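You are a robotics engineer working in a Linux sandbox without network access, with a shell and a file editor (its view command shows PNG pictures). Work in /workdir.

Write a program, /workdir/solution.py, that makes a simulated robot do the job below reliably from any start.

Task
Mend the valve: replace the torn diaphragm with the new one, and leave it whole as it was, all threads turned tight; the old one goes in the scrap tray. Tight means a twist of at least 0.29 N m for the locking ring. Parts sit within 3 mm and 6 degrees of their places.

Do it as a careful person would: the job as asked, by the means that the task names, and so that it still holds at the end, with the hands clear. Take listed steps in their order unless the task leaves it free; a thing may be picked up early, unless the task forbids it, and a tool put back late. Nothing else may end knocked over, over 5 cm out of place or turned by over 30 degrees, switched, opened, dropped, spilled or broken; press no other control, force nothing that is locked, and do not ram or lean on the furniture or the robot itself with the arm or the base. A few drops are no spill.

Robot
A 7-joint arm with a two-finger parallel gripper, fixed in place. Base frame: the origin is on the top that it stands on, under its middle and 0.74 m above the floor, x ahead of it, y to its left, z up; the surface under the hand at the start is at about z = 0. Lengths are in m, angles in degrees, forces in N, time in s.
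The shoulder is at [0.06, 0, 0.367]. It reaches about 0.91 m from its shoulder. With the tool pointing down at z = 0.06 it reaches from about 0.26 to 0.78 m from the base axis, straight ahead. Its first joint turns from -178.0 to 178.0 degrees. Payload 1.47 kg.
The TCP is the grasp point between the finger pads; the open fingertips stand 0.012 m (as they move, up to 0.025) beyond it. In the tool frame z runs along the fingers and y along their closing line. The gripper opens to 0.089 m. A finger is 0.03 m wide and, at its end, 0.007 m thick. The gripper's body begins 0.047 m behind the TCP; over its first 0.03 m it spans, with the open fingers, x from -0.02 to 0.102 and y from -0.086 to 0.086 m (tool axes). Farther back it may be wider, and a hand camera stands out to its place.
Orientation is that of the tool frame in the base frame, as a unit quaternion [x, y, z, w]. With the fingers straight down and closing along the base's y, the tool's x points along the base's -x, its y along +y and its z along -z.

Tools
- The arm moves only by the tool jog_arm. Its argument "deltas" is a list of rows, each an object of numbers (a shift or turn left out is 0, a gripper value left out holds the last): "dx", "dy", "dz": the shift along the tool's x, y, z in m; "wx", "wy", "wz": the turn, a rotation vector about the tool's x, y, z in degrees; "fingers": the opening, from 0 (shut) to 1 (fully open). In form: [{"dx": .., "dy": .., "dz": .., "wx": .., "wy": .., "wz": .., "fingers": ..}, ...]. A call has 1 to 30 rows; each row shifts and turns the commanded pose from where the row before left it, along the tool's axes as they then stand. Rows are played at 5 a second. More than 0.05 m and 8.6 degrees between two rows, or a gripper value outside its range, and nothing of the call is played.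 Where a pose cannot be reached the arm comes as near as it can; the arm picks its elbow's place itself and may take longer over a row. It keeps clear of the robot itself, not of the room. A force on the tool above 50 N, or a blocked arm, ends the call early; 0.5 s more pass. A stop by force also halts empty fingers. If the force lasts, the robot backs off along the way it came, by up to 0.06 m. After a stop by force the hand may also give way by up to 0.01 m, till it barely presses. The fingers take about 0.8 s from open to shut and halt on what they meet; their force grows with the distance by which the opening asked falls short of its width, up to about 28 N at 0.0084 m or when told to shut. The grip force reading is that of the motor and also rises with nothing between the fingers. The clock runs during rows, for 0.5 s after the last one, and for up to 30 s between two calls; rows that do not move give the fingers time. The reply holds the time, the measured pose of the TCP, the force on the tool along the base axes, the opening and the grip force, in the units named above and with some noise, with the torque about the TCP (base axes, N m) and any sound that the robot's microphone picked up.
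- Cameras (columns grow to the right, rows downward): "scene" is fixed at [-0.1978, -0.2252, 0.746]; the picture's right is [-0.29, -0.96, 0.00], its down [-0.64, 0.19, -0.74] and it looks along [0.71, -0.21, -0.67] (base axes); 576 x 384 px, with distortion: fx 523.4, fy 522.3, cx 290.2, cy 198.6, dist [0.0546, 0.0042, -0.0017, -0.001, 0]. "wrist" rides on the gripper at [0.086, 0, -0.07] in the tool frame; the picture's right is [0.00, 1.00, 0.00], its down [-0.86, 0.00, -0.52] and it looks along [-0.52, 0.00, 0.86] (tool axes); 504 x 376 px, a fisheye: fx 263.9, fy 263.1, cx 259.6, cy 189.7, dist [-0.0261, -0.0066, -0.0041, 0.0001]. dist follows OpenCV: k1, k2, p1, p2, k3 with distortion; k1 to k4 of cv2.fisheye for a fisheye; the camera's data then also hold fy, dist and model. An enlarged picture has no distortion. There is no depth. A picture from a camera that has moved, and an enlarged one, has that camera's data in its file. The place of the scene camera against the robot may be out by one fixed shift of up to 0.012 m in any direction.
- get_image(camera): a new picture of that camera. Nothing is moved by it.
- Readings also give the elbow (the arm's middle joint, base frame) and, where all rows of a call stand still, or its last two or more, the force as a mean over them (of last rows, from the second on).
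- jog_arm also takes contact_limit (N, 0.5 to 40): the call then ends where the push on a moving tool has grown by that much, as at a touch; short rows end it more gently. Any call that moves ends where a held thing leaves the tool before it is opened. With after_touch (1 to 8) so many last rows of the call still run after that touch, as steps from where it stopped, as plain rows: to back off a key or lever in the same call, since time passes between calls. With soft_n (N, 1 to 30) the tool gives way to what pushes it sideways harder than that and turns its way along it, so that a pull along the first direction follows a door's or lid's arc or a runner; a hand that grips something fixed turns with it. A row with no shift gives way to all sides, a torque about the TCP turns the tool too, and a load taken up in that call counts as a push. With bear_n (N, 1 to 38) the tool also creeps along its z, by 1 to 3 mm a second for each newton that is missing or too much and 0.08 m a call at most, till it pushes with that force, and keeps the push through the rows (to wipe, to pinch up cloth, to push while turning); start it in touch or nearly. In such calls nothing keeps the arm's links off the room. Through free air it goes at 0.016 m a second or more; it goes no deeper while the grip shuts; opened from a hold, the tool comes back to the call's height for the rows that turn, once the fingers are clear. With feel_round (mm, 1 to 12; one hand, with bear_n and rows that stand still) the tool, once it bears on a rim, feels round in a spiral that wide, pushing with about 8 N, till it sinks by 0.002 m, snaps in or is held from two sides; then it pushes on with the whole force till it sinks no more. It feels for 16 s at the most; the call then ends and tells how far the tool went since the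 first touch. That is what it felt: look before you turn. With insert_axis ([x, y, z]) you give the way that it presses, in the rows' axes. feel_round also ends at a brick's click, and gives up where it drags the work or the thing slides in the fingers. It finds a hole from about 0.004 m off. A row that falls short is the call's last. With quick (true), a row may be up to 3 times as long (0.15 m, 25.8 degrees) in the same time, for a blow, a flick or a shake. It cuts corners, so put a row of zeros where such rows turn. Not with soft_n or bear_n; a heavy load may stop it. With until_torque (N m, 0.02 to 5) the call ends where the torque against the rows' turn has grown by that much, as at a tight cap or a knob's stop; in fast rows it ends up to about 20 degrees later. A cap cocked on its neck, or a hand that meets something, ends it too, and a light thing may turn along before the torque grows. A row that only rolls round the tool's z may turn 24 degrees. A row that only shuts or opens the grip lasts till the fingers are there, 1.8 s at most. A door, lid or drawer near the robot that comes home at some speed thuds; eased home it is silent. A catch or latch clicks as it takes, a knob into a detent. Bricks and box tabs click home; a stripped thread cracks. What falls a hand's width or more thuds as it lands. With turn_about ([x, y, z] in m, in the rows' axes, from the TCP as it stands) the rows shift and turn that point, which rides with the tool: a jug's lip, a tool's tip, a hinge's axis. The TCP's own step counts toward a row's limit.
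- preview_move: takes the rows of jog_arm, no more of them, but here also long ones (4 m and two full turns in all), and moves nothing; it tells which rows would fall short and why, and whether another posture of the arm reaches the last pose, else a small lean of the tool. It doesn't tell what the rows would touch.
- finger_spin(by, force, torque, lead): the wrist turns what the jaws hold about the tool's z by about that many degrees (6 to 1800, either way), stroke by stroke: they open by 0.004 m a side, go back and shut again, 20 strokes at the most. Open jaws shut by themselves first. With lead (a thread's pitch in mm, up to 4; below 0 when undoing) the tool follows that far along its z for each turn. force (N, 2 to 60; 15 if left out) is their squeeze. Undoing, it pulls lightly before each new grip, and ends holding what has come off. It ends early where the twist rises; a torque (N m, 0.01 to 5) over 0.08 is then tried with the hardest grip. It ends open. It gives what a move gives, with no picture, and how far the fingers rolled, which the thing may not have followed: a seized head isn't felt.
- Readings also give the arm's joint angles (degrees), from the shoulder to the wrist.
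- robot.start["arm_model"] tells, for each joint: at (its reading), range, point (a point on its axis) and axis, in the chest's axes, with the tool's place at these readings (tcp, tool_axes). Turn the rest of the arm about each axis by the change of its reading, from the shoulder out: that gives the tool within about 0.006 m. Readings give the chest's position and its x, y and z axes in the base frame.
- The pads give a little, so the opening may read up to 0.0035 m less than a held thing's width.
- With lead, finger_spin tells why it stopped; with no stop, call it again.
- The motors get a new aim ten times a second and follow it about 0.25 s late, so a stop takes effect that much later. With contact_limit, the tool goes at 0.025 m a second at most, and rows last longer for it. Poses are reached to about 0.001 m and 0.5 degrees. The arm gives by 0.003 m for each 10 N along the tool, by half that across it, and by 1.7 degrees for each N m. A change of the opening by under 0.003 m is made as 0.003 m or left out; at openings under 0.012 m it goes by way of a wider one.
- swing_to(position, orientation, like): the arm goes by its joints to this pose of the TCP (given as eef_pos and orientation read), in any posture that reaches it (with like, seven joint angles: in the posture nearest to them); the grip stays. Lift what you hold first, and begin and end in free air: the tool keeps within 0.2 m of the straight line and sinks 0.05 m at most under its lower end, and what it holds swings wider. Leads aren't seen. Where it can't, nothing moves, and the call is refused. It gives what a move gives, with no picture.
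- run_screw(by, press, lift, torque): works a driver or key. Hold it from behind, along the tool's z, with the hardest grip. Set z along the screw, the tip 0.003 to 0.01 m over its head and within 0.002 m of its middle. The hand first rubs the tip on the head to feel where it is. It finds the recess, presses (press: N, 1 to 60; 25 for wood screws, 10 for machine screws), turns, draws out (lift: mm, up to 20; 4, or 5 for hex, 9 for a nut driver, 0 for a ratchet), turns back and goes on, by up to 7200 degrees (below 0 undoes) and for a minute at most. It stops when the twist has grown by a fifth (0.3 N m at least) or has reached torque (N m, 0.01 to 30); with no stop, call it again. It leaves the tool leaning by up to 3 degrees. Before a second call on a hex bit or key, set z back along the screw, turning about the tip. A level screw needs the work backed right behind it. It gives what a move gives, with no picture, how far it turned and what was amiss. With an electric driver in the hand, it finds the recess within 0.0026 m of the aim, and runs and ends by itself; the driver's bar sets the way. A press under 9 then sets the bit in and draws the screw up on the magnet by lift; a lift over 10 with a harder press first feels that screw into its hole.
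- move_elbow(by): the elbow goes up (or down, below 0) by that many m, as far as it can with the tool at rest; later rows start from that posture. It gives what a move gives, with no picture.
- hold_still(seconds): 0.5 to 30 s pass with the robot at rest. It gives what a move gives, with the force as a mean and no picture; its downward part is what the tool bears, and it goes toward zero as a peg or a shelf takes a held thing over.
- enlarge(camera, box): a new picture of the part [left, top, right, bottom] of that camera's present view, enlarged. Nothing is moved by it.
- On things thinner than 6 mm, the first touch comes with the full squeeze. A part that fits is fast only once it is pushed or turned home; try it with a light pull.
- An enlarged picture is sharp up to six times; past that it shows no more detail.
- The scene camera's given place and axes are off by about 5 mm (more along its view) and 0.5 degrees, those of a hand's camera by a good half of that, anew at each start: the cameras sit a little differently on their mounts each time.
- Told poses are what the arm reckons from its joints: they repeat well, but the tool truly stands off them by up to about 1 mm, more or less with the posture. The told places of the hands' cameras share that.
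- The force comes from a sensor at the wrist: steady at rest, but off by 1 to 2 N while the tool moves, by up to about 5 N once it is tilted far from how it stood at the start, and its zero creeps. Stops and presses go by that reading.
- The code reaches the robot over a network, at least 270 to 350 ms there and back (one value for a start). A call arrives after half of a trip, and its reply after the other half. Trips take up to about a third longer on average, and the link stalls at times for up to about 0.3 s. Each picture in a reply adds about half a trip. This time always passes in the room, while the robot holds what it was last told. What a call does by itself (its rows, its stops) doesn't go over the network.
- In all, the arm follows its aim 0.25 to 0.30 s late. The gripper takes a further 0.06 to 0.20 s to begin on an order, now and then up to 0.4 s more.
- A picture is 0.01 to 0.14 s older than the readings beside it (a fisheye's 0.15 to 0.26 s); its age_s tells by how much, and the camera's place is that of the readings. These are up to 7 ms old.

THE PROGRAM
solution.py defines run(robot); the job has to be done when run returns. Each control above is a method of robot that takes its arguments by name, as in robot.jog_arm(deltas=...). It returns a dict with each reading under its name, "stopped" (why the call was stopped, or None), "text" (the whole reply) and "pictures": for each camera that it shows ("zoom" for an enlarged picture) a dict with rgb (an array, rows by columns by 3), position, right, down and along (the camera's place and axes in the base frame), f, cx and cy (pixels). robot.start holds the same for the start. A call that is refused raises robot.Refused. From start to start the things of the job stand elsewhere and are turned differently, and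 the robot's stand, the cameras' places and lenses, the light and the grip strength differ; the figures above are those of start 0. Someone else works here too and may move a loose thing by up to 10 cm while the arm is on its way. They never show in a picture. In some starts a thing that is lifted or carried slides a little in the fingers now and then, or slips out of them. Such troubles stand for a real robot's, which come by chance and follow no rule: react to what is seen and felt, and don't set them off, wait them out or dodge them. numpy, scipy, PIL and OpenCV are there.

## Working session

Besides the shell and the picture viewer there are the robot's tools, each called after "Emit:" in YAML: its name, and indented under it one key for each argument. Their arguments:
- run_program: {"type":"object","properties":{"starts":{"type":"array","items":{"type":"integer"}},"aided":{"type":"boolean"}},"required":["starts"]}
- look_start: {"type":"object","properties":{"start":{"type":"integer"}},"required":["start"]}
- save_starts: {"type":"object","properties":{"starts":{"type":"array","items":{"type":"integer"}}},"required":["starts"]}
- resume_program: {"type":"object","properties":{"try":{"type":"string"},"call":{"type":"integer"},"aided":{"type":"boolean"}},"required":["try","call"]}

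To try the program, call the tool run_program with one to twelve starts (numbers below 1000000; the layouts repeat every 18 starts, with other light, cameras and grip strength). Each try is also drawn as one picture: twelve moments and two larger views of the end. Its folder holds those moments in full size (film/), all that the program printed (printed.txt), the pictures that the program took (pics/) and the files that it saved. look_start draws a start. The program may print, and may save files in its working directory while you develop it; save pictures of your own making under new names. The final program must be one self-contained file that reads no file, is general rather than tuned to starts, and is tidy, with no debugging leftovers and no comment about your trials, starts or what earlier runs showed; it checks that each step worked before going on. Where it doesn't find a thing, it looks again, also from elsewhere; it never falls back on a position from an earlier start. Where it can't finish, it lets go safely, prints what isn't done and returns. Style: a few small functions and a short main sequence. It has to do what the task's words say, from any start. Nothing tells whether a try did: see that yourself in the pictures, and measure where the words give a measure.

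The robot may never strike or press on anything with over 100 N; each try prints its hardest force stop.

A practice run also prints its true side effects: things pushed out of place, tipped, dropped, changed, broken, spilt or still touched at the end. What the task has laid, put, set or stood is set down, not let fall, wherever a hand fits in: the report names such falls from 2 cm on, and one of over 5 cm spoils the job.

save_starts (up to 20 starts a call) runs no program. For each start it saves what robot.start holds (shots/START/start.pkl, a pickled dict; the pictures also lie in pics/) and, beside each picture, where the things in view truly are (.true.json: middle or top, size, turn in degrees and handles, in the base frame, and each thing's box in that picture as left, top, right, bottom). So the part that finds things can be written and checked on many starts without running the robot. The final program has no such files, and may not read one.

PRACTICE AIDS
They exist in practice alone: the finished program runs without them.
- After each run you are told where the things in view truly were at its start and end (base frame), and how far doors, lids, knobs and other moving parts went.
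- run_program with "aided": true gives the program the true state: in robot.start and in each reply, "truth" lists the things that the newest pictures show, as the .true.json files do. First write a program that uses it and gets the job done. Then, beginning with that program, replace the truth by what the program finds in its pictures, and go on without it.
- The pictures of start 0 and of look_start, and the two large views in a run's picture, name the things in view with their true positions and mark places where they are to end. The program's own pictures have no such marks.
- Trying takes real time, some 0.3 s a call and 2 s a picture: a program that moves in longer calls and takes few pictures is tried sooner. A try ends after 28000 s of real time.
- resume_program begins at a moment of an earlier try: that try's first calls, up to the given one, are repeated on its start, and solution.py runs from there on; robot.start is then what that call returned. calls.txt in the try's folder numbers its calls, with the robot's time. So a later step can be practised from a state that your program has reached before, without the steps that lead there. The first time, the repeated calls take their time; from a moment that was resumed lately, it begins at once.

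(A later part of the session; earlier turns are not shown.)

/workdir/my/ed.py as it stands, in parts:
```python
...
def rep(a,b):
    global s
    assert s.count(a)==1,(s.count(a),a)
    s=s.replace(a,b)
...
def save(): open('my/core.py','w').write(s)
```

```bash
cd /workdir; sed -n 420,780p my/core.py
```

```text
def pitch(angle):
    """A turn of the hand about its closing line, which raises the camera."""
    return Rot.from_euler('y', angle, degrees=True)


def outwards(point, spin=0):
    """The tool's turn at a point, spun from the wrist's mid-turn, where the camera is away from the robot."""
    return pointing_down(bearing(point) + 180 + spin, point)


def in_reach(hand):
    """Whether the arm's length and the wrist's turn allow a pose of the hand."""
    wrist = Pose(hand.world(-0.247 * UP), hand.rot)
    x, y, z = wrist.local(SHOULDER)
    roll = (bearing(hand.pos) - bearing(hand.rot.apply([1, 0, 0])) + 180) % 360 - 180
    return np.hypot(np.hypot(x, y) - 0.076, z) < 0.635 and apart(wrist.pos, 0) > 0.265 and abs(roll) < 165


def lookout(point):
    """The place high over the table that is nearest to a point and easy to reach."""
    return unit(point * FLAT) * np.clip(apart(point, 0), 0.33, 0.68) + LOOKOUT * UP


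class Arm:
    """The robot's controls, in the base frame."""

    def __init__(self, robot):
        self.robot, self.reply = robot, robot.start
        self.aim = self.start = self.tool
        self.mount = np.zeros(6)
        self.held = self.lost_at = None

    @property
    def tool(self):
        return Pose(self.reply['eef_pos'], Rot.from_quat(self.reply['orientation']))

    @property
    def width(self):
        return self.reply['gripper_width']

    @property
    def wound_up(self):
        """Whether the shoulder has drifted far from facing the hand."""
        return abs(self.reply['joint angles'][0] - bearing(self.tool.pos - SHOULDER)) > 55

    def jog(self, rows, **options):
        """Play rows. True if a guard among the options stopped them."""
        self.reply = self.robot.jog_arm(deltas=rows, **options)
        stopped = self.reply['stopped']
        if stopped or 'bear_n' in options:
            turned = 'bear_n' in options or any(row.get('wz') for row in rows)
            self.aim = Pose(self.tool.pos, self.tool.rot if turned else self.aim.rot)
        if 'out of reach' in self.reply['text']:
            self.aim = self.tool
            raise Trouble('the arm does not reach there')
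        if self.held and abs(self.width - self.held.width) > 0.004:
            part, self.held, self.lost_at = self.held, None, self.tool.pos
            raise Trouble(f'the {part.name} slipped out of the fingers')
        if stopped and 'asked' not in stopped:
            raise Trouble(f'the arm was stopped: {stopped}')
        return bool(stopped)

    def move(self, pos=None, rot=None, step=0.03, turn=8, **guard):
        """Go straight to a pose. True if a guard stopped the move."""
        goal = Pose(self.aim.pos if pos is None else pos, self.aim.rot if rot is None else rot)
        shift, twist = goal.pos - self.aim.pos, (self.aim.rot.inv() * goal.rot).as_rotvec(degrees=True)
        count = int(np.ceil(max(np.linalg.norm(shift) / step, np.linalg.norm(twist) / turn) - 1e-3))
        twist = np.where(abs(twist) < 1e-3, 0, twist)
        rows = []
        for i in range(count):
            now = self.aim.rot * Rot.from_rotvec(twist * i / count, degrees=True)
            values = np.r_[now.inv().apply(shift), twist] / count
            rows.append(dict(zip(('dx', 'dy', 'dz', 'wx', 'wy', 'wz'), values.tolist())))
        self.aim = goal
        return any(self.jog(rows[i:i + 30], **guard) for i in range(0, count, 30))

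    def settle(self, pos, within=0.4 * MM):
        """Go to a point, and take out what the joints' play leaves over."""
        self.move(pos)
        for _ in range(6):
            error = pos - self.tool.pos
            if apart(error, 0) < within and abs(error[2]) < MM:
                break
            self.move(self.aim.pos + 0.6 * error, step=0.01)

    def lower_to(self, height, step=2 * MM, force=3):
        """Go straight down to a height. True if the tool touched something on the way."""
        return self.move(self.aim.pos + (height - self.tool.pos[2]) * UP, step=step, contact_limit=force)

    def rise_to(self, height):
        if height > self.aim.pos[2] + MM:
            self.move(self.aim.pos * FLAT + height * UP, step=0.01 if self.held else 0.02)

    def fingers(self, opening):
        if opening:
            self.held = None
        self.jog([{'fingers': opening / 0.089}])

    def swing(self, pos, yaw):
        """Go to a place high over the table in a relaxed posture."""
        self.rise_to(LOOKOUT)
        roll = (bearing(pos) - yaw) % 360 - 180
        self.reply = self.robot.swing_to(position=pos.tolist(), orientation=pointing_down(yaw, pos).as_quat().tolist(),
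                                         like=[float(bearing(pos)), 0, 0, 110, 0, 70, float(roll)])
        self.aim = self.tool

    def picture(self):
        return View(self.robot.get_image(camera='wrist')['pictures']['wrist'], self.mount)

    def zoom(self, point, half):
        """An enlarged picture of what lies within half of a point, taken with the hand camera at rest."""
        lens = self.robot.start['pictures']['wrist']
        size = np.array(lens['rgb'].shape[1::-1])
        for _ in range(3):
            self.reply = self.robot.hold_still(seconds=0.5)
            since = self.tool * self.start.inv()
            axes = {name: since.rot.apply(lens[name]) for name in ('right', 'down', 'along')}
            camera = View({**lens, **axes, 'position': since.world(lens['position'])}, self.mount)
            middle, span = np.clip(camera.project(point), 0, size), max(half / camera.pixel(point), 42)
            box = np.clip([middle - span, middle + span], 0, size).astype(int).ravel().tolist()
            view = View(self.robot.enlarge(camera='wrist', box=box)['pictures']['zoom'], self.mount)
            if np.linalg.norm(view.eye - camera.eye) < 0.5 * MM:
                break
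        return view


# ---------------------------------------------------------------- the bench

class Bench:
    """What is known of the things on the table, and how to get about among them."""

    def __init__(self, robot):
        self.arm = Arm(robot)
        self.valve = self.tray = self.overview = None
        self.yaw = 0.0          # the hand's usual turn, with its camera on the valve's open side
        self.places = {}        # the last known pose of each part that is neither held nor lost
        self.in_hand = None     # the held part's pose in the tool's frame
        self.shunned = []       # spots on the table that are better not used again
        self.blocked = []       # poses of the hand that it could not get down to

    def in_valve(self, part):
        return part in self.places and apart(self.places[part].pos, self.valve) < 0.02

    def in_tray(self, pose):
        return (abs(self.tray.local(pose.pos)[:2]) < TRAY_SIZE / 2 - 0.015).all()

    def obstacles(self, but=None):
        """Upright cylinders round all that is known to stand about: (middle of the top, radius)."""
        foot = self.valve * FLAT
        things = [(self.valve + BODY.height * UP, BODY.radius)]
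        things += [(foot + s * heading(self.yaw + 90) + top * UP, radius)
                   for s in np.arange(-0.11, 0.12, 0.02) for top, radius in ((0.02, 0.045), (0.062, 0.022))]
        things += [(self.tray.world(np.r_[TRAY_SIZE * [x, y] * 0.46, TRAY_RIM]), 0.008)
                   for x, y, _ in grid(1, 0.2).reshape(-1, 3) if max(abs(x), abs(y)) > 0.9]
        return things + [(part.shape.middle(pose) + part.shape.height / 2 * UP, part.shape.radius)
                         for part, pose in self.places.items() if part is not but]

    def travel(self, pos, rot):
        """Go to a pose, over all that is known to stand about. True if the hand met something on the way down."""
        arm = self.arm
        arm.rise_to(pos[2])
        if apart(pos, arm.aim.pos) > 0.01 or (rot * arm.aim.rot.inv()).magnitude() > 0.1:
            hanging = self.in_hand.pos[2] if arm.held else Jaws(arm.width).tip
            arm.rise_to(max(top[2] for top, _ in self.obstacles()) + hanging + 0.015)
        height = arm.aim.pos[2]
        over, *down = [lookout(pos), pos * FLAT + 0.2 * UP, pos] if height > 0.3 else [pos * FLAT + height * UP, pos]
        arm.move(over, rot)
        return any(arm.move(point, step=0.01, contact_limit=5) for point in down)

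    def room(self, part, hand):
        """How far the open hand at a pose stays clear of all but the part; 6 mm count as plenty."""
        if any(apart(hand.pos, other.pos) < 0.004 and (hand.rot * other.rot.inv()).magnitude() < 0.3
               for other in self.blocked):
            return -1
        tops, radii = map(np.array, zip(*self.obstacles(but=part)))
        x, y, z = hand.local(tops).T
        half, tip = self.arm.width / 2, Jaws(self.arm.width).tip
        boxes = [(-0.015, 0.015, half + 0.01, tip + 0.003), (-0.018, 0.018, half + 0.03, tip - 0.025),
                 (-0.025, 0.102, 0.086, -0.047)]
        gaps = [np.maximum(np.hypot(x - np.clip(x, back, front), y - np.clip(y, -side, side)) - radii, z - end)
                for back, front, side, end in boxes]
        return min(np.min(gaps), 0.006)

    def roomiest_grip(self, part, tcp):
        """The turn and shift of the hand, as near to the usual as may be, that leave it room round a part."""
        if self.in_valve(part):
            return pointing_down(self.yaw, tcp), 0 * UP
        rots = [pointing_down(self.yaw + turn, tcp) for turn in sorted(range(-45, 136, 15), key=abs)]
        asides = (0, 0.006, -0.006) if part is SPRING else (0,)
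        hands = [Pose(tcp + rot.apply([aside, 0, 0]), rot) for aside in asides for rot in rots]
        best = max(hands, key=lambda hand: (in_reach(hand), round(self.room(part, hand), 3)))
        return best.rot, (best.pos - tcp) * FLAT

    def clearance(self, points):
        """How far points are from all that is known to stand about."""
        tops, radii = map(np.array, zip(*self.obstacles()))
        return np.min(apart(points[..., None, :], tops) - radii, axis=-1)

    def free_spot(self, distance=0.0, tipping=False):
        """A bare spot on the valve's open side, at about that distance from it. It has a free lane to the
        valve, or, for a hand that is to tip outwards there, towards the robot."""
        spots = self.valve * FLAT + grid(0.45, 0.015).reshape(-1, 3)
        depth, reach = (self.valve - spots) @ heading(self.yaw), apart(spots, 0)
        nearest, farthest = (0.48, 0.63) if tipping else (0.34, 0.71)
        spots = spots[(0.12 < depth) & (depth < 0.33) & (nearest < reach) & (reach < farthest)]
        spots = spots[self.clearance(spots) > 0.065]
        if not len(spots):
            raise Trouble('there is no room on the table')

        def cost(spot):
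            end = spot - 0.14 * unit(spot) if tipping else self.valve + 0.09 * unit(spot - self.valve)
            tight = max(0.05 - self.clearance(np.linspace(spot, end, 9)).min(), 0)
            bad = 2 * clutter(self.overview, spot) + sum(apart(spot, other) < 0.07 for other in self.shunned)
            return abs(apart(spot, self.valve) - distance) + (20 if tipping else 3) * tight + bad
        return min(spots, key=cost)

    def in_the_way(self, part, pose):
        """What may hide a part at a pose from the camera."""
        things = [(BODY, Pose(self.valve))] + [(other.shape, place) for other, place in self.places.items() if other is not part]
        return [(Jaws(self.arm.width), self.arm.tool)] + [thing for thing in things if apart(thing[1].pos, pose.pos) < 0.08]

    def inspect(self, part, guess, side=3 * MM, rise=0.5 * MM, tilt=2):
        """Take a close picture of a part near a guess, and note where it is. None if it isn't there."""
        view = self.arm.zoom(part.shape.middle(guess), part.shape.radius + 0.016)
        pose, share = locate(view, part.shape, guess, side, rise, tilt, self.in_the_way(part, guess))
        if share > part.shape.proof and right_colour(view, part, pose):
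            self.places[part] = pose
            return pose

    def look_from_above(self, *points):
        """Take the hand high up, as nearly over a point as it safely goes; of several, over the farthest."""
        back = heading(self.yaw)
        places = [lookout(point - max((point - self.valve) @ back - 0.1, 0) * back) for point in points]
        pos = max(places, key=lambda place: apart(place, self.arm.tool.pos))
        self.arm.rise_to(LOOKOUT)
        if self.arm.wound_up:
            self.arm.swing(pos, self.yaw)
        self.arm.move(pos, pointing_down(self.yaw, pos))

    def lookouts(self, around):
        """Look down on one patch of the table after another, round a point."""
        for shift in [0 * UP, *(0.24 * heading(self.yaw + np.array([180.0, 120, -120, 60, -60, 0])))]:
            self.look_from_above(around + shift)
            yield (around + shift) * FLAT

    def recognise(self, part, spot):
        """The pose in which a close picture of a spot on the table shows the part, or None."""
        pose = lying_pose(self.arm.zoom(spot, 0.06), part, spot, self.in_the_way(part, Pose(spot)))
        return pose if pose and self.clearance(part.shape.middle(pose)) > -0.005 else None

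    def search(self, part, around):
        """Find a part that isn't where it was expected: on the table, where it has to show from two
        places, or under another part, or in the valve."""
        arm, middle = self.arm, part.shape.middle
        arm.lost_at = around
        self.places.pop(part, None)
        hideouts = [pose.pos * FLAT for other, pose in self.places.items() if covers(other, part) and pose.pos[2] < 0.02]
        for patch in self.lookouts(around):
            view = arm.zoom(patch, 0.2)
            self.tray = find_tray(view, patch) or self.tray
            spots = lumps(view, patch, part.shape.radius, self.obstacles())[:3]
            for first in filter(None, (self.recognise(part, spot) for spot in spots)):
                self.look_from_above(*(first.pos + 0.08 * heading(np.arange(0.0, 360, 45))))
                second = self.recognise(part, middle(first) * FLAT)
                if second and apart(middle(first), middle(second)) < 7 * MM:
                    self.places[part] = second
                    return
            for spot in filter(view.shows, [*hideouts, self.valve + part.seat * UP]):
                if self.inspect(part, Pose(spot), side=6 * MM, rise=2 * MM):
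                    return
        raise Trouble(f'the {part.name} cannot be found')


# ---------------------------------------------------------------- the survey

def find_valve(bench):
    """Find the valve and its open side, and bring the hand over it."""
    arm, pictures = bench.arm, bench.arm.robot.start['pictures']

    def views():
        yield from (View(pictures[camera]) for camera in ('wrist', 'scene'))
        for angle in (0.0, -50.0, 50.0):
            arm.swing(0.42 * heading(angle) + 0.4 * UP, angle + 45)
            yield arm.picture()

    for view in views():
        for guess in candidates(view, WHOLE_VALVE, [Pose([0.4, 0, SEAT_HEIGHT])], 0.54)[:1]:
            pose, share = locate(view, WHOLE_VALVE, guess, 2 * MM, 3 * MM, 0.1)
            if share < 0.42:
                continue
            yaw = pipe_bearing(view, pose.pos) - 90
            bench.yaw = yaw + 180 * (heading(yaw) @ (pose.pos - pictures['scene']['position']) < 0)
            arm.swing(pose.pos * FLAT - 0.06 * heading(bench.yaw) + 0.4 * UP, bench.yaw)
            bench.overview = arm.picture()
            guess = candidates(bench.overview, WHOLE_VALVE, [pose], 0.06)[0]
            pose, share = locate(arm.zoom(guess.pos + 0.02 * UP, 0.06), WHOLE_VALVE, guess, 4 * MM, 3 * MM, 0.5)
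            if share > 0.45:
                bench.valve = pose.pos
                return
    raise Trouble('the valve cannot be found')


def calibrate(bench):
    """Look at the valve from several sides; work out where it is and how the hand camera sits."""
    arm, middle, sightings = bench.arm, 0.03 * UP, []
    for turn, height in ((0, 0.17), (-45, 0.085), (80, 0.085), (0, 0.085)):
        pos = bench.valve + height * UP
        arm.move(pos, pointing_down(bench.yaw + turn, pos), step=0.02)
        view = arm.zoom(bench.valve + 0.02 * UP, 0.05)
        pose, share = locate(view, WHOLE_VALVE, Pose(bench.valve), 4 * MM, 3 * MM, 0.5)
        if share < 0.45:
            raise Trouble('the valve cannot be made out from close by')
        bench.valve = pose.pos
        sightings.append((view.picture, (pose.world(middle) - view.eye) @ view.axes))

    def misfit(x):
        views = [(View(picture, x[:6]), seen) for picture, seen in sightings]
        errors = [view.eye + view.axes @ seen - middle - [*x[6:], SEAT_HEIGHT] for view, seen in views]
        return np.r_[np.ravel(errors) / (0.2 * MM), x[:3] / (3 * MM), x[3:6] / np.radians(0.3)]
    best = least_squares(misfit, np.r_[arm.mount, bench.valve[:2]], x_scale=MM).x
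    arm.mount, bench.valve = best[:6], np.r_[best[6:], SEAT_HEIGHT]


def survey(bench):
    """Find the valve, the tray and the new diaphragm."""
    find_valve(bench)
    view = bench.overview
    others = bench.lookouts(bench.valve)
    while True:
        bench.tray = bench.tray or find_tray(view, bench.valve)
        if NEW not in bench.places:
            guesses = candidates(view, NEW.shape, [Pose(bench.valve * FLAT)], 0.42)[:4]
            any(bench.inspect(NEW, guess, rise=3 * MM, tilt=0.1) for guess in guesses)
        if bench.tray and NEW in bench.places:
            break
        if next(others, None) is None:
            raise Trouble('the scrap tray or the new diaphragm cannot be found')
        view = bench.arm.picture()
    calibrate(bench)
    bench.places.update({part: Pose(bench.valve + part.seat * UP) for part in (TORN, PLATE, SPRING, BONNET, RING)})
    bench.places[NEW] = Pose(bench.places[NEW].pos * FLAT)


# ---------------------------------------------------------------- handling parts

def grip_point(part, foot):
    return foot + (part.tips + Jaws(part.width).tip) * UP


def toppled_grips(part, pose):
    """Ways to grip a toppled part, the best first: the hand's pose, and how far to spin and to tip the hand
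    afterwards. One that is upside down is brought onto its side; one that can't be tipped is only turned outwards."""
    waist, tip = pose.world(part.shape.waist * UP), Jaws(2 * part.shape.radius).tip
    if pose.tilt > 160:
        ways = [(turn, 0, 180 - part.toppled[0]) for turn in range(0, 360, 45)]
    else:
        turns = (0, 180, 90, -90) if abs(pose.tilt - 90) < 10 else (0, 180)
        ways = [(0, 0, pose.tilt - left) for left in (40, part.shape.topples - 14)]
        ways += [(turn, min(turn, 120), 0) for turn in turns]
```

```bash
cd /workdir; sed -n 780,1110p my/core.py
```

```text
        ways += [(turn, min(turn, 120), 0) for turn in turns]
    for turn, spin, needed in ways:
        rot = pointing_down(bearing(pose.axis) + 180 + turn, waist) * pitch(-np.clip(needed - 55, 0, 30))
        for aside in (0, 0.007, -0.007, 0.012, -0.012):
            tcp = waist - rot.apply([aside, 0, tip - 0.008])
            lowest = tcp + rot.apply([0.015, 0, tip])
            yield Pose(tcp + max(0.002 - lowest[2], 0) * UP, rot), spin, np.clip(needed, 0, 55)


def stand_up(bench, part):
    """Carry a toppled part to a free spot, and there tip it back towards its foot."""
    arm, pose, opening = bench.arm, bench.places.pop(part), 2 * part.shape.radius + 0.012
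    arm.fingers(opening)
    grip, spin, tipping = max(toppled_grips(part, pose),
                              key=lambda way: (in_reach(way[0]), min(bench.room(part, way[0]), 4 * MM)))
    spot = bench.free_spot(tipping=True)
    bench.shunned.append(spot)
    bench.travel(grip.pos * FLAT + 0.18 * UP, outwards(grip.pos))
    try:
        if bench.travel(grip.pos, grip.rot):
            bench.blocked.append(grip)
            arm.rise_to(arm.aim.pos[2] + 2 * MM)
        arm.fingers(0)
        if arm.width < 0.003:
            raise Trouble(f'the fingers missed the toppled {part.name}')
        arm.rise_to(0.16)
        arm.move(rot=outwards(grip.pos))
        arm.lost_at = spot
        arm.move(spot + 0.16 * UP, outwards(spot, spin))
        arm.move(spot + 0.08 * UP, outwards(spot, spin) * pitch(tipping))
        arm.lower_to(0.015, step=3 * MM, force=4)
    finally:
        arm.fingers(opening)
        arm.rise_to(0.16)
        arm.move(rot=outwards(arm.aim.pos))


def crowding(bench, part):
    """Another part that sits on or round this one, or that stands too near for it to be stood up."""
    place = bench.places[part]
    for other, pose in bench.places.items():
        gap = apart(pose.pos, part.shape.middle(place)) - other.shape.radius
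        if other is not part and not bench.in_valve(other) and not bench.in_tray(pose) and pose.tilt < TOPPLED:
            if gap < 0 and covers(other, part) or gap < part.shape.radius + 0.015 and place.tilt > TOPPLED:
                return other


def uncover(bench, part):
    """Find a part if it is lost, clear other parts away from it, and stand it up if it is toppled."""
    for _ in range(6):
        if part not in bench.places:
            bench.search(part, bench.arm.lost_at)
        other, place = crowding(bench, part), bench.places[part]
        if other:
            if other.seat > part.seat and place.tilt < TOPPLED:
                bench.places[other] = Pose(place.pos + (other.seat - part.seat) * UP)
            park(bench, other)
            bench.search(part, place.pos)
        elif place.tilt > TOPPLED:
            stand_up(bench, part)
        else:
            return place
    raise Trouble(f'the {part.name} cannot be got at')


def reach_round(bench, part):
    """Bring the open fingers round a part, following it if it has been moved."""
    arm, opening = bench.arm, part.opening
    for _ in range(5):
        expected = uncover(bench, part)
        tcp = grip_point(part, expected.pos)
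        clear = (part.shape.height - part.tips + 0.012 + 0.025 * (part is RING and bench.in_valve(part))) * UP
        if abs(arm.width - opening) > 0.003:
            arm.fingers(opening)
        rot, aside = bench.roomiest_grip(part, tcp)
        blocked = bench.travel(tcp + aside + clear, rot)
        pose = None if blocked else bench.inspect(part, expected, side=5 * MM)
        if pose is None:
            bench.search(part, expected.pos)
            continue
        tcp = grip_point(part, pose.pos + aside + (bench.valve - pose.pos) * FLAT / 2 * bench.in_valve(part))
        arm.settle(tcp + clear)
        if arm.lower_to(tcp[2], step=4 * MM):
            bench.blocked.append(arm.aim)
            opening = part.width + 0.008
        elif bench.inspect(part, pose) and apart(bench.places[part].pos, pose.pos) < 1.5 * MM:
            arm.settle(tcp)
            return
        arm.rise_to(tcp[2] + clear[2])
    raise Trouble(f'the fingers cannot get round the {part.name}')


def take(bench, part):
    """Get a part into the hand, from the table or out of the valve."""
    arm = bench.arm
    if arm.held is part:
        return
    reach_round(bench, part)
    arm.fingers(0)
    if abs(arm.width - part.width) > 0.003:
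        raise Trouble(f'the fingers missed the {part.name}')
    seen = arm.tool.inv() * bench.places[part]
    bench.in_hand = Pose(seen.pos * [1, 0, 1], pitch(np.degrees(np.arctan2(seen.axis[0], seen.axis[2]))))
    if part is RING and bench.in_valve(part):
        unscrew(bench)
    arm.held = part
    del bench.places[part]


def look_at_load(bench):
    """See how the held part sits in the fingers, for it may have slid."""
    arm, part = bench.arm, bench.arm.held
    guess = arm.tool * bench.in_hand
    shape = Squeezed(part.shape, arm.width / STEM) if part in (NEW, TORN) else part.shape
    view = arm.zoom(part.shape.middle(guess), part.shape.radius + 0.016)
    for side, tilt in ((0.4 * MM, 3), (3 * MM, 8)):
        pose, share = locate(view, shape, guess, side, 7 * MM, tilt, [(Jaws(arm.width), arm.tool)])
        if share > 0.4:
            bench.in_hand = arm.tool.inv() * pose
            return


def is_seated(bench, part):
    """Whether a picture shows the part level in its place in the valve."""
    home = Pose(bench.valve + part.seat * UP)
    pose = bench.inspect(part, home, side=MM, rise=3 * MM, tilt=4)
    if not pose or apart(pose.pos, home.pos) > 2.5 * MM or pose.tilt > 4:
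        return False
    if abs(pose.pos - home.pos)[2] > 1.7 * MM + 0.08 * part.shape.vagueness:
        return False
    bench.places[part] = Pose(pose.pos * FLAT + home.pos[2] * UP)
    return True


def let_go(bench):
    """Open the fingers and draw them up off the part."""
    arm, part = bench.arm, bench.arm.held
    bench.places[part] = Pose((arm.tool * bench.in_hand).pos)
    arm.fingers(part.opening)
    arm.rise_to(arm.aim.pos[2] + part.shape.height - part.tips + 0.015)


def set_down(bench, foot):
    """Lower the load till it stands at that point, let go, and see that it stays there."""
    arm, part = bench.arm, bench.arm.held
    rot = pointing_down(bench.yaw, foot)
    tcp = foot - rot.apply(bench.in_hand.pos)
    if not bench.travel(tcp + 0.008 * UP, rot):
        arm.lower_to(tcp[2] - 0.006, step=1.5 * MM)
    if arm.tool.pos[2] > tcp[2] + 0.003:
        look_at_load(bench)
    if (arm.tool * bench.in_hand).pos[2] > foot[2] + 0.006:
        bench.shunned.append(foot)
        raise Trouble(f'something is in the way of the {part.name}')
    let_go(bench)
    if not bench.inspect(part, Pose(foot)):
        bench.search(part, foot)


def insert(bench, part):
    """Lower the held part into its place in the valve; the ring goes as far as its thread."""
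    arm = bench.arm
    rot = pointing_down(bench.yaw, bench.valve)
    top = max(top[2] for top, _ in bench.obstacles())
    bench.travel(bench.valve * FLAT + (top + 0.01) * UP - rot.apply(bench.in_hand.pos), rot)
    look_at_load(bench)
    axis = np.mean([bench.places[guide].pos if guide else bench.valve for guide in GUIDES[part]], 0)
    rot, lean = arm.aim.rot, np.cross((arm.tool * bench.in_hand).axis, UP)
    if np.linalg.norm(lean) > np.radians(2):
        rot = Rot.from_rotvec(lean) * rot
    tcp = axis * FLAT + bench.valve[2] * UP - (rot * arm.aim.rot.inv() * arm.tool.rot).apply(bench.in_hand.pos)
    arm.move(tcp * FLAT + arm.aim.pos[2] * UP, rot)
    home = tcp[2] + part.seat + THREAD * (part is RING)
    if not arm.lower_to(tcp[2] + part.mouth + 0.003, step=5 * MM):
        arm.settle(tcp + (part.mouth + 0.002) * UP)
        arm.lower_to(home - 0.003, step=1.5 * MM)
    if arm.tool.pos[2] > home + 1.2 * MM:
        arm.jog([{}] * 15, bear_n=5, soft_n=1)
    if arm.tool.pos[2] > home + 2 * MM:
        arm.jog([{}] * 15, bear_n=5, feel_round=3)
    if arm.tool.pos[2] > home + 2 * MM:
        raise Trouble(f'the {part.name} does not go home')


# ---------------------------------------------------------------- the thread

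STROKE = (-35, 85)      # the hand's turns between which it works the ring
LEAD = PITCH * (STROKE[1] - STROKE[0]) / 360


def regrip_ring(bench, turn, height):
    """Open the fingers, turn the hand, and take the ring afresh."""
    arm = bench.arm
    arm.fingers(RING.opening)
    arm.move(rot=pointing_down(bench.yaw + turn, bench.valve), turn=8)
    arm.settle(bench.valve * FLAT + height * UP, within=0.6 * MM)
    arm.fingers(0)


def unscrew(bench):
    """Turn the ring back, stroke by stroke, till a light pull lifts it."""
    arm = bench.arm
    height = arm.tool.pos[2]
    free = grip_point(RING, bench.valve + (RING.seat + THREAD) * UP)[2]
    for _ in range(14):
        regrip_ring(bench, STROKE[0], height)
        height = min(height + LEAD, free + LEAD)
        arm.move(arm.aim.pos * FLAT + height * UP, pointing_down(bench.yaw + STROKE[1], bench.valve))
        if height > free - LEAD:
            if not arm.move(arm.aim.pos + 0.005 * UP, step=MM, contact_limit=4):
                return
            arm.move(arm.aim.pos * FLAT + height * UP)
    raise Trouble('the locking ring does not come off')


def screw_down(bench):
    """Turn the ring back till its thread drops in, then on till the twist shows it tight."""
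    arm = bench.arm
    end = grip_point(RING, bench.valve + RING.seat * UP)[2]
    height, arm.held = end + THREAD, None
    bench.places[RING] = Pose(bench.valve + (RING.seat + THREAD) * UP)
    arm.jog([{'wz': -STROKE[1] / 10}] * 10, bear_n=3)
    for _ in range(14):
        regrip_ring(bench, STROKE[1], height)
        height = max(height - LEAD, end - LEAD)
        if arm.move(arm.aim.pos * FLAT + height * UP, pointing_down(bench.yaw + STROKE[0], bench.valve),
                    turn=4 if height < end + LEAD else 8, until_torque=0.3):
            break
    twists = [0.0]
    for _ in range(12):
        arm.move(rot=arm.aim.rot * Rot.from_euler('z', 1.5, degrees=True))
        twists.append(arm.reply['torque'][2])
        if min(twists[-2:]) > TIGHT:
            return
    raise Trouble('the locking ring does not get tight')


# ---------------------------------------------------------------- the job

def park(bench, part):
    """Stand a part on the table; the outer ones go farther off, so that the others needn't pass over them."""
    take(bench, part)
    set_down(bench, bench.free_spot(0.24 if part in (RING, BONNET) else 0))
    if bench.in_valve(part):
        raise Trouble(f'the {part.name} is still in the valve')


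def scrap(bench, part):
    """Lay a part in the scrap tray."""
    arm = bench.arm
    take(bench, part)

    def target():
        spots = bench.tray.world(grid(1, 0.25).reshape(-1, 3) * [0.012, 0.025, 0])
        return min(spots, key=lambda spot: apart(spot, bench.tray.pos) + 5 * max(apart(spot, 0), 0.745))
    over = target() + 0.13 * UP
    bench.travel(over, pointing_down(bench.yaw, over))
    bench.tray = find_tray(arm.picture(), over) or bench.tray
    set_down(bench, target())
    arm.rise_to(over[2])
    bench.tray = find_tray(arm.picture(), over) or bench.tray
    if not bench.in_tray(bench.places[part]) or bench.places[part].tilt > TOPPLED:
        raise Trouble(f'the {part.name} is not in the tray')


def fit(bench, part):
    """Put a part into the valve, and see that it sits right."""
    take(bench, part)
    insert(bench, part)
    if part is RING:
        screw_down(bench)
        bench.arm.fingers(RING.opening)
        bench.arm.rise_to(bench.valve[2] + 0.09)
        bench.arm.move(rot=pointing_down(bench.yaw, bench.valve))
    else:
        let_go(bench)
    if not is_seated(bench, part):
        raise Trouble(f'the {part.name} does not sit right')


def back_off(bench):
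    """Draw the hand up out of the work, with its load if it has one."""
    arm = bench.arm
    if not arm.held and arm.reply['grip_force'] > 3:
        arm.fingers(min(arm.width + 0.016, 0.089))
    arm.rise_to(0.15)


def persist(bench, step, part, tries=4):
    """Do a step; back off and try again where it fails."""
    for _ in range(tries - 1):
        try:
            return step(bench, part)
        except Trouble as trouble:
            print(f'Trying again, as {trouble}.')
            back_off(bench)
    step(bench, part)


def leave(bench):
    """Put down what the hand holds, and take it clear."""
    back_off(bench)
    if bench.arm.held:
        set_down(bench, bench.free_spot())
    bench.arm.rise_to(0.22)


def run(robot):
    bench = Bench(robot)
    steps = [(park, RING), (park, BONNET), (park, SPRING), (park, PLATE), (scrap, TORN),
             (fit, NEW), (fit, PLATE), (fit, SPRING), (fit, BONNET), (fit, RING)]
    try:
        survey(bench)
        while steps:
            persist(bench, *steps[0])
            steps.pop(0)
        print('The valve is mended.')
    except (Trouble, robot.Refused) as trouble:
        print(f'Stopped, as {trouble}. Not done:', ', '.join(f'{step.__name__} the {part.name}' for step, part in steps))
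    try:
        leave(bench)
    except (Trouble, robot.Refused) as trouble:
        print(f'The hand may not be clear, as {trouble}.')
```

```bash
cd /workdir; cat my/dev.py; echo ------; cat my/build.sh my/sum.sh my/dsum.sh my/sec.sh my/ed.py my/drops.py
```

```text
# ======== development wrapper (not part of the final program)
import pickle, traceback, sys
_T={}; _N=[0]; _LOG=open('log.txt','w'); _REC=[]; _B=[None]
def _log(*a): print(*a,file=_LOG,flush=True)
def _f(v): return '['+' '.join(f'{x*1000:.1f}' for x in v)+']'
def _foot(t):
    c=np.array(t['centre']); h={'locking ring':.024,'valve bonnet':.041,'valve spring':.014,'support plate':.014}.get(t['name'],.022); return c-[0,0,h/2]
DROP={}; TOPPLE=0; STOP_AFTER=None; _RNG=[None]; _DONE=set()
def _inject(k):
    b=_B[0]; h=b.arm.held if b else None; rows=k['deltas']
    if not h or len(k)>1 or len(rows)<4 or np.hypot(rows[0].get('dx',0),rows[0].get('dy',0))<0.012: return k
    if _RNG[0] is None: _RNG[0]=np.random.default_rng(int(abs(b.valve[0])*1e7)+int(abs(b.arm.mount[0])*1e8))
    key=(h.name,_STEP[0])
    if key in _DONE: return k
    _DONE.add(key)
    if _RNG[0].random()>DROP.get(h.name.split()[-1],0): return k
    rg=_RNG[0]; n=len(rows); i=int(rg.integers(n//2,n-1) if _STEP[0]!='fit' else rg.integers(0,max(1,n//2))); rows=[dict(r) for r in rows[:i+2]]
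    if rg.random()<TOPPLE:
        a=float(rg.choice([-8,8])); m=int(rg.integers(4,7)); ax='wy'
        rows=rows[:i+1]+[{'dz':-0.02}]+[{ax:a}]*m+[{},{'fingers':min(1,(h.width+0.02)/0.089)},{},{}]+[{ax:-a}]*m+[{'fingers':0}]
    else: rows[i]['fingers']=min(1,(h.width+0.012)/0.089); rows.append({'fingers':0})
    _log('INJECT',h.name,'row',i,'of',len(k['deltas'])); return dict(deltas=rows)
_STEP=[None]
class _Proxy:
    def __init__(s,r): s.r=r; s.start=r.start; s.Refused=r.Refused; s.note(r.start); s.t=0
    def note(s,r):
        for t in r.get('truth') or []:
            if 'centre' not in t: continue
            o=_T.get(t['name']); _T[t['name']]=t
            b=_B[0]; held=b.arm.held if b else None
            if o and not (held and held.name==t['name']) and t['name']!='locking ring' and (np.abs(np.array(o['centre'])-t['centre']).max()>0.0025 or abs(o['tilt']-t['tilt'])>2):
                _log(f"      MOVED {t['name']} {_f(_foot(o))}->{_f(_foot(t))} tilt {t['tilt']}")
    def __getattr__(s,n):
        def f(**k):
            k0=k
            if n=='jog_arm': k=_inject(k)
            r=getattr(s.r,n)(**k); _N[0]+=1
            if k is not k0: r=dict(r,stopped='the held thing left the tool')
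            if 'eef_pos' in r:
                s.t=r['time']
                ex=[l for l in r['text'].split('\n') if l.split(':')[0] not in ('taken','time','eef_pos','orientation','force','mean force','torque','gripper_width','grip_force','joint angles','elbow','chest position','chest axes',"joints allow a turn about the tool's z of") and 'changed by as much' not in l and 'torque grew' not in l and 'of its own' not in l]
                o=' '.join(f'{a}={b}' for a,b in k.items() if a not in('deltas','position','orientation','like'))
                _log(f"   #{_N[0]} t{s.t} {sys._getframe(1).f_code.co_name if n!='jog_arm' else len(k['deltas'])} {o} p{_f(r['eef_pos'])} w{r['gripper_width']*1000:.1f} F{r['force']} M{r['torque'][2]} J{[int(a) for a in r['joint angles']]} {'STOP' if r['stopped'] else ''}",('NOTE '+' | '.join(ex)[:200]) if ex else '')
            s.note(r); return r
        return f
_locate=locate
def locate(view,shape,guess,side,rise,tilt,others=()):
    pose,share=_locate(view,shape,guess,side,rise,tilt,others); k=dict(side=side,rise=rise,tilt=tilt,others=others)
    name=next((p.name for p in (TORN,NEW,PLATE,SPRING,BONNET,RING) if p.shape is getattr(shape,'shape',shape)),'body' if shape is BODY else 'whole')
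    t=_T.get(name); fr=sys._getframe(1); who=[]
    while fr and len(who)<2:
        if fr.f_code.co_name not in('spot','inspect','<genexpr>','<listcomp>'): who.append(fr.f_code.co_name)
        fr=fr.f_back
    if who[0]=='lying_pose' and share<0.3: return pose,share
    _log(f"  SEE #{_N[0]} {name} {'<'.join(who)} share {share:.2f} at {_f(pose.pos)} tilt {pose.tilt:.1f} dguess {_f(pose.pos-guess.pos)}",f"err {_f(pose.world(getattr(shape,'shape',shape).height/2*UP)-t['centre'])} ttilt {t['tilt']}" if t else '')
    _REC.append(dict(n=_N[0],name=name,who=who,cam={a:b for a,b in view.picture.items() if a!='rgb'},eye=view.eye,axes=view.axes,guess=(guess.pos,guess.rot.as_quat()),pose=(pose.pos,pose.rot.as_quat()),share=share,truth=t,squeeze=getattr(shape,'scale',[1,1])[1],
        k={a:b for a,b in k.items() if a!='others'},others=[(s.opening if isinstance(s,Jaws) else next((p.name for p in (TORN,NEW,PLATE,SPRING,BONNET,RING) if p.shape is s),'body'),q.pos,q.rot.as_quat()) for s,q in k.get('others',())]))
    return pose,share
_persist=persist
def persist(bench,step,part,**k):
    _STEP[0]=step.__name__
    if STOP_AFTER==(step.__name__,part.name): raise Trouble('dev stop')
    _log('STEP',step.__name__,part.name,'call',_N[0]); return _persist(bench,step,part,**k)
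_init=Bench.__init__
def _binit(s,r): _init(s,r); _B[0]=s
Bench.__init__=_binit
_cal=calibrate
def calibrate(b): _cal(b); _log('MOUNT',_f(b.arm.mount[:3]),np.degrees(b.arm.mount[3:]).round(2),'valve',_f(b.valve),'yaw',b.yaw)
_search=Bench.search
def _bsearch(b,part,around):
    _log('SEARCH',part.name,_N[0])
    try: _search(b,part,around)
    finally:
        t=_T.get(part.name); p=b.places.get(part)
        _log('FOUND' if p else 'NOTFOUND',part.name,_N[0],(f'{_f(p.pos)} tilt {p.tilt:.0f} bearing {bearing(p.axis):.0f} err '+_f(p.world(part.shape.height/2*UP)-t['centre'])) if p else '','true',t['centre'],t['tilt'])
Bench.search=_bsearch
_rec=Bench.recognise
def _brec(b,part,spot):
    p=_rec(b,part,spot); t=_T.get(part.name)
    _log('  RECOG',part.name,_N[0],_f(spot),'true' if apart(spot,np.array(t['centre']))<0.035 else 'false',(f'-> tilt {p.tilt:.0f} err '+_f(part.shape.middle(p)-t['centre'])) if p else 'none'); return p
Bench.recognise=_brec
_so=stands_out
_su=stand_up
def stand_up(b,part): _log('STANDUP',part.name,_N[0]); _su(b,part)
SLIDE=0; LATE=0; _SKIP=[0]
_rr=reach_round
def reach_round(b,part):
    _rr(b,part)
    if _RNG[0] is None: _RNG[0]=np.random.default_rng(int(abs(b.valve[0])*1e7)+int(abs(b.arm.mount[0])*1e8))
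    if SLIDE and _RNG[0].random()<SLIDE and not (part is RING and b.in_valve(part)):
        d=_RNG[0].uniform(0.002,min(0.012,part.shape.height-part.tips-0.003)); b.arm.move(b.arm.aim.pos+d*UP); p=b.places[part]; b.places[part]=Pose(p.pos+d*UP,p.rot)
        _SKIP[0]=_STEP[0]=='fit' and _RNG[0].random()<LATE; _log('INJECT slide',part.name,round(d*1000,1),'late',_SKIP[0],_N[0])
_lal=look_at_load
def look_at_load(b):
    if _SKIP[0]: _SKIP[0]=0
    else: _lal(b)
_tinit=Trouble.__init__
def _ti(s,m): _tinit(s,m); _log('TROUBLE',_N[0],m)
Trouble.__init__=_ti
_run=run
def run(robot):
    try: _run(_Proxy(robot))
    finally: pickle.dump(_REC,open('rec.pkl','wb')); _log('END',_N[0])
------
#!/bin/bash
# usage: my/build.sh 'extra python'
cd /workdir; cat my/core.py my/dev.py > solution.py; echo "$1" >> solution.py; python3 -c "import solution"; rm -f log.txt
#!/bin/bash
for d in "$@"; do echo "== $d"; grep -E "TROUBLE|INJECT|FOUND|STANDUP|END|${X:-NOTHING}" $d/log.txt | cut -c1-${W:-150} | head -${N:-40}; tail -2 $d/printed.txt | cut -c1-150; done
#!/bin/bash
for d in "$@"; do echo "== $d ok $(grep -c 'RESULT ok' $d/log.txt)"; grep -E "INJECT|RESULT|FOUND|STANDUP|TROUBLE" $d/log.txt | grep -v slipped | awk '/^INJECT/{buf=$0; n=0; next} /^RESULT ok/{if(n>5) print "long " substr(buf,8); buf=""; next} /^RESULT FAIL/{print "FAIL " buf; print "     " $0; buf=""; next} {n++; s=$0; sub(/(valve|support|new|locking) [a-z]+ /,"",s); if(s ~ /^FOUND/) sub(/\[[^]]*\] /,"",s); sub(/bearing -?[0-9]+ /,"",s); if(n<=6) buf=buf " | " s}' | cut -c1-480; done
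sec () 
{ 
    awk -v a="$2" -v b="$3" '{if(match($0,/#[0-9]+/)){n=substr($0,RSTART+1,RLENGTH-1)+0}} n>=a&&n<=b{print}' runs/$1/log.txt
}
s=open('my/core.py').read()
def rep(a,b):
    global s
    assert s.count(a)==1,(s.count(a),a)
    s=s.replace(a,b)
def between(a,b,new):
    global s
    assert s.count(a)==1,(s.count(a),a)
    i=s.index(a); j=s.index(b,i); s=s[:i]+new+s[j:]
def save(): open('my/core.py','w').write(s)
NDROPS=12
def _run(robot):
    bench=Bench(robot); arm=bench.arm; survey(bench)
    for p in (RING,BONNET,SPRING,PLATE): persist(bench,park,p)
    persist(bench,scrap,TORN)
    rg=np.random.default_rng(int(abs(bench.valve[0])*1e7)); parts=[SPRING,PLATE,NEW,SPRING,PLATE,BONNET,RING]; bad=set()
    for i in range(NDROPS):
        p=parts[i%len(parts)]
        if p in bad: continue
        try:
            take(bench,p); rot=pointing_down(bench.yaw,bench.valve); top=max(t[2] for t,_ in bench.obstacles())
            arm.rise_to(max(top,0.088)+0.015+bench.in_hand.pos[2]); arm.move(rot=rot)
            way=(bench.valve-arm.aim.pos)*FLAT; L=np.linalg.norm(way); d=rg.uniform(0.03,max(L-0.03,0.05)); n=max(1,int(np.ceil((L-d)/0.03)))
            st=rot.inv().apply(unit(way)*(L-d)/n); rows=[dict(dx=st[0],dy=st[1],dz=st[2]) for _ in range(n)]
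            rows[max(0,n-2)]['fingers']=min(1,(p.width+0.012)/0.089); rows+=[{},{'fingers':0}]
            _log('INJECT',p.name,'dist',round(d,3),'call',_N[0])
            try: arm.jog(rows)
            except Trouble: pass
            arm.aim=Pose(arm.tool.pos,rot); back_off(bench)
            persist(bench,park,p,tries=3); _log('RESULT ok',p.name,_N[0])
        except Trouble as t:
            _log('RESULT FAIL',p.name,_N[0],t,_T[p.name]['centre'],_T[p.name]['tilt'],'valve',bench.valve.round(3)); bad.add(p); back_off(bench); bench.places.setdefault(p,Pose(np.array(_T[p.name]['centre'])*FLAT))
            if arm.held: break
```

```bash
cd /workdir; my/sum.sh runs/033_*; grep -n "feel_round" runs/033_*/log.txt | cut -c1-420
```

```text
== runs/033_start162
INJECT slide support plate 3.1 late False 183
INJECT slide torn diaphragm 8.0 late False 223
INJECT slide new diaphragm 7.3 late False 253
FOUND support plate 287 [270.0 -547.6 0.8] tilt 0 bearing -169 err [-1.0 -0.7 0.8] true [0.271, -0.547, 0.007] 0
INJECT slide support plate 5.9 late False 308
TROUBLE 309 the fingers missed the support plate
FOUND support plate 327 [266.3 -543.3 0.5] tilt 0 bearing -159 err [-1.7 -0.3 0.5] true [0.268, -0.543, 0.007] 0
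INJECT slide support plate 3.4 late False 345
INJECT slide valve bonnet 7.1 late False 411
INJECT slide locking ring 2.7 late True 452
TROUBLE 469 the arm was stopped: stopped in row 15: it sank and bears again, or is held from two sides; the commanded pose is now the measured one
END 547
Trying again, as the arm was stopped: stopped in row 15: it sank and bears again, or is held from two sides; the commanded pose is now the measured on
The valve is mended.
== runs/033_start163
INJECT slide valve bonnet 8.1 late False 115
INJECT slide valve spring 4.7 late False 149
INJECT slide support plate 2.0 late False 189
INJECT slide new diaphragm 8.2 late True 248
TROUBLE 262 the arm was stopped: stopped in row 15: it sank and bears again, or is held from two sides; the commanded pose is now the measured one
INJECT slide support plate 2.7 late True 297
TROUBLE 309 the arm was stopped: stopped in row 15: it sank and bears again, or is held from two sides; the commanded pose is now the measured one
INJECT slide valve spring 8.5 late False 354
INJECT slide valve bonnet 5.2 late False 398
INJECT slide locking ring 11.0 late False 432
END 496
Trying again, as the arm was stopped: stopped in row 15: it sank and bears again, or is held from two sides; the commanded pose is now the measured on
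The valve is mended.
== runs/033_start164
INJECT slide valve bonnet 2.9 late False 110
INJECT slide support plate 3.6 late False 166
INJECT slide new diaphragm 6.8 late True 233
TROUBLE 245 the arm was stopped: stopped in row 15: it sank and bears again, or is held from two sides; the commanded pose is now the measured one
FOUND support plate 285 [314.7 -431.6 8.5] tilt 180 bearing 94 err [0.7 0.4 -5.5] true [0.314, -0.432, 0.007] 0
STANDUP support plate 285
FOUND support plate 309 [331.6 -458.4 0.1] tilt 0 bearing -104 err [0.5 0.6 0.1] true [0.331, -0.459, 0.007] 0
INJECT slide support plate 3.0 late False 325
INJECT slide valve spring 7.9 late True 362
TROUBLE 374 the valve spring does not go home
INJECT slide valve bonnet 4.5 late True 411
TROUBLE 427 the valve bonnet does not go home
INJECT slide locking ring 11.4 late False 465
END 544
Trying again, as the valve bonnet does not go home.
The valve is mended.
== runs/033_start165
INJECT slide valve spring 4.5 late False 134
INJECT slide support plate 3.5 late False 166
INJECT slide torn diaphragm 8.1 late False 199
INJECT slide support plate 3.7 late False 268
INJECT slide valve spring 7.0 late False 310
INJECT slide valve bonnet 8.4 late True 340
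TROUBLE 352 the valve bonnet does not go home
END 476
Trying again, as the valve bonnet does not go home.
The valve is mended.
== runs/033_start166
INJECT slide valve bonnet 10.9 late False 124
INJECT slide valve spring 7.2 late False 156
INJECT slide support plate 4.5 late False 186
INJECT slide torn diaphragm 5.8 late False 210
INJECT slide new diaphragm 3.7 late True 243
TROUBLE 256 the arm was stopped: stopped in row 15: it sank and bears again, or is held from two sides; the commanded pose is now the measured one
FOUND support plate 282 [222.0 -380.6 -0.2] tilt 0 bearing -170 err [-0.0 -0.6 -0.2] true [0.222, -0.38, 0.007] 0
INJECT slide support plate 4.8 late False 294
INJECT slide valve spring 3.9 late True 324
TROUBLE 328 the valve spring slipped out of the fingers
FOUND valve spring 338 [381.8 -316.6 -0.8] tilt 0 bearing 150 err [0.8 -0.6 -0.8] true [0.381, -0.316, 0.007] 180
INJECT slide valve spring 7.1 late False 357
INJECT slide valve bonnet 10.0 late False 394
INJECT slide locking ring 6.7 late True 428
TROUBLE 445 the locking ring does not go home
TROUBLE 462 the arm was stopped: stopped in row 15: it sank and bears again, or is held from two sides; the commanded pose is now the measured one
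END 528
Trying again, as the arm was stopped: stopped in row 15: it sank and bears again, or is held from two sides; the commanded pose is now the measured on
The valve is mended.
== runs/033_start167
INJECT slide valve spring 5.1 late False 169
INJECT slide support plate 3.4 late False 203
INJECT slide torn diaphragm 4.6 late False 234
INJECT slide new diaphragm 4.8 late False 270
INJECT slide support plate 5.4 late True 307
TROUBLE 308 the fingers missed the support plate
FOUND support plate 323 [304.1 -363.5 0.2] tilt 0 bearing -3 err [-0.8 -0.5 0.2] true [0.305, -0.363, 0.007] 0
INJECT slide valve spring 8.3 late True 369
TROUBLE 384 the valve spring does not go home
INJECT slide valve bonnet 2.0 late False 419
INJECT slide locking ring 5.7 late False 458
END 551
Trying again, as the valve spring does not go home.
The valve is mended.
runs/033_start162/log.txt:524:   #469 t741.9 15 bear_n=5 feel_round=3 p[374.7 -233.3 94.9] w59.7 F[1.2, -0.1, 1.3] M0.01 J[-32, 14, -4, 145, 3, 20, 97] STOP NOTE the tool went since the first touch: [0.0, 0.0, 0.0] | stopped in row 15: it sank and bears again, or is held from two sides; the commanded pose is now the measured one
runs/033_start163/log.txt:261:   #262 t427.8 15 bear_n=5 feel_round=3 p[478.8 -198.3 107.9] w9.9 F[0.1, 0.1, 0.4] M0.01 J[-40, 22, 14, 131, -11, 26, 118] STOP NOTE the tool went since the first touch: [-0.0025, 0.0001, -0.0003] | stopped in row 15: it sank and bears again, or is held from two sides; the commanded pose is now the measured one
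runs/033_start163/log.txt:311:   #309 t506.4 15 bear_n=5 feel_round=3 p[478.6 -198.2 101.7] w17.9 F[1.0, -0.7, -0.1] M0.01 J[-37, 22, 10, 131, -9, 25, 118] STOP NOTE the tool went since the first touch: [-0.0023, 0.0005, -0.0013] | stopped in row 15: it sank and bears again, or is held from two sides; the commanded pose is now the measured one
runs/033_start164/log.txt:252:   #245 t415.2 15 bear_n=5 feel_round=3 p[373.8 -304.8 107.1] w9.9 F[0.8, 0.8, 0.7] M0.02 J[-60, 19, 14, 136, -10, 25, 100] STOP NOTE the tool went since the first touch: [-0.0011, -0.0006, -0.0002] | stopped in row 15: it sank and bears again, or is held from two sides; the commanded pose is now the measured one
runs/033_start164/log.txt:453:   #374 t662.0 15 bear_n=5 feel_round=3 p[373.8 -306.5 106.8] w24.9 F[1.3, 1.9, 4.3] M0.04 J[-61, 19, 15, 135, -11, 26, 101]  NOTE the tool went since the first touch: [-0.001, -0.0024, -0.001]
runs/033_start164/log.txt:507:   #427 t752.5 15 bear_n=5 feel_round=3 p[374.5 -307.1 121.5] w26.0 F[0.3, 1.5, 3.2] M0.01 J[-56, 16, 11, 135, -6, 28, 98]  NOTE the tool went since the first touch: [-0.0014, -0.0024, -0.0003]
runs/033_start165/log.txt:359:   #352 t579.6 15 bear_n=5 feel_round=3 p[374.2 -165.1 125.9] w25.9 F[0.3, -0.4, 2.6] M0.0 J[-28, 3, 0, 152, 0, 23, 110]  NOTE the tool went since the first touch: [-0.0019, -0.0022, -0.0007]
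runs/033_start166/log.txt:263:   #256 t429.2 15 bear_n=5 feel_round=3 p[480.4 -266.4 105.4] w9.9 F[-0.5, -0.5, 1.1] M-0.02 J[-52, 28, 19, 121, -18, 32, 116] STOP NOTE the tool went since the first touch: [-0.0007, 0.0025, -0.0006] | stopped in row 15: it sank and bears again, or is held from two sides; the commanded pose is now the measured one
runs/033_start166/log.txt:495:   #445 t752.8 15 bear_n=5 feel_round=3 p[480.7 -269.1 97.9] w59.3 F[3.9, -4.5, 2.5] M-0.03 J[-44, 28, 11, 121, -7, 31, 112]  NOTE the tool went since the first touch: [-0.0003, -0.0001, -0.0004]
runs/033_start166/log.txt:514:   #462 t783.2 15 bear_n=5 feel_round=3 p[478.1 -266.7 101.3] w58.9 F[0.5, -1.0, 0.4] M0.0 J[-40, 27, 8, 122, -8, 31, 110] STOP NOTE the tool went since the first touch: [-0.0034, 0.0024, -0.0053] | stopped in row 15: it sank and bears again, or is held from two sides; the commanded pose is now the measured one
runs/033_start167/log.txt:420:   #384 t637.8 15 bear_n=5 feel_round=3 p[481.6 -268.2 107.3] w24.8 F[-0.9, 1.1, 6.5] M0.06 J[-38, 26, 6, 121, -7, 31, 111]  NOTE the tool went since the first touch: [0.0004, 0.0016, -0.0012]
```

```bash
cd /workdir; cp my/core.py my/core_v4.py; cat > /tmp/e.py <<'EOF'
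exec(open('my/ed.py').read())
rep("        if stopped and 'asked' not in stopped:\n","        if stopped and 'asked' not in stopped and 'feel_round' not in options:\n")
save()
EOF
python3 /tmp/e.py; awk 'length>120{print FILENAME":"NR": "length": "$0}' my/core.py
python3 - <<'EOF'
import ast,re,collections
s=open('/workdir/my/core.py').read(); t=ast.parse(s)
words=collections.Counter(re.findall(r'[A-Za-z_]\w*',re.sub(r'"""[\s\S]*?"""|#.*','',s)))
for n in ast.walk(t):
    if isinstance(n,(ast.FunctionDef,ast.ClassDef)) and words[n.name]<2: print('unused def',n.name)
    if isinstance(n,ast.Attribute) and isinstance(n.ctx,ast.Store) and words[n.attr]<2: print('unused attr',n.attr)
    if isinstance(n,ast.FunctionDef):
        st={x.id for x in ast.walk(n) if isinstance(x,ast.Name) and isinstance(x.ctx,ast.Store)}|{a.arg for a in n.args.args}
        ld={x.id for x in ast.walk(n) if isinstance(x,ast.Name) and isinstance(x.ctx,ast.Load)}
        if st-ld-{'_','self'}: print(n.name,st-ld-{'_','self'})
for n in t.body:
    if isinstance(n,ast.Assign):
        for x in ast.walk(n.targets[0]):
            if isinstance(x,ast.Name) and words[x.id]<2: print('unused const',x.id)
EOF
```

```text
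my/core.py:640: 129:         things = [(BODY, Pose(self.valve))] + [(other.shape, place) for other, place in self.places.items() if other is not part]
my/core.py:641: 124:         return [(Jaws(self.arm.width), self.arm.tool)] + [thing for thing in things if apart(thing[1].pos, pose.pos) < 0.08]
my/core.py:678: 121:         hideouts = [pose.pos * FLAT for other, pose in self.places.items() if covers(other, part) and pose.pos[2] < 0.02]
my/core.py:1098: 121:         print(f'Stopped, as {trouble}. Not done:', ', '.join(f'{step.__name__} the {part.name}' for step, part in steps))
unused def run
unused def __mul__
```

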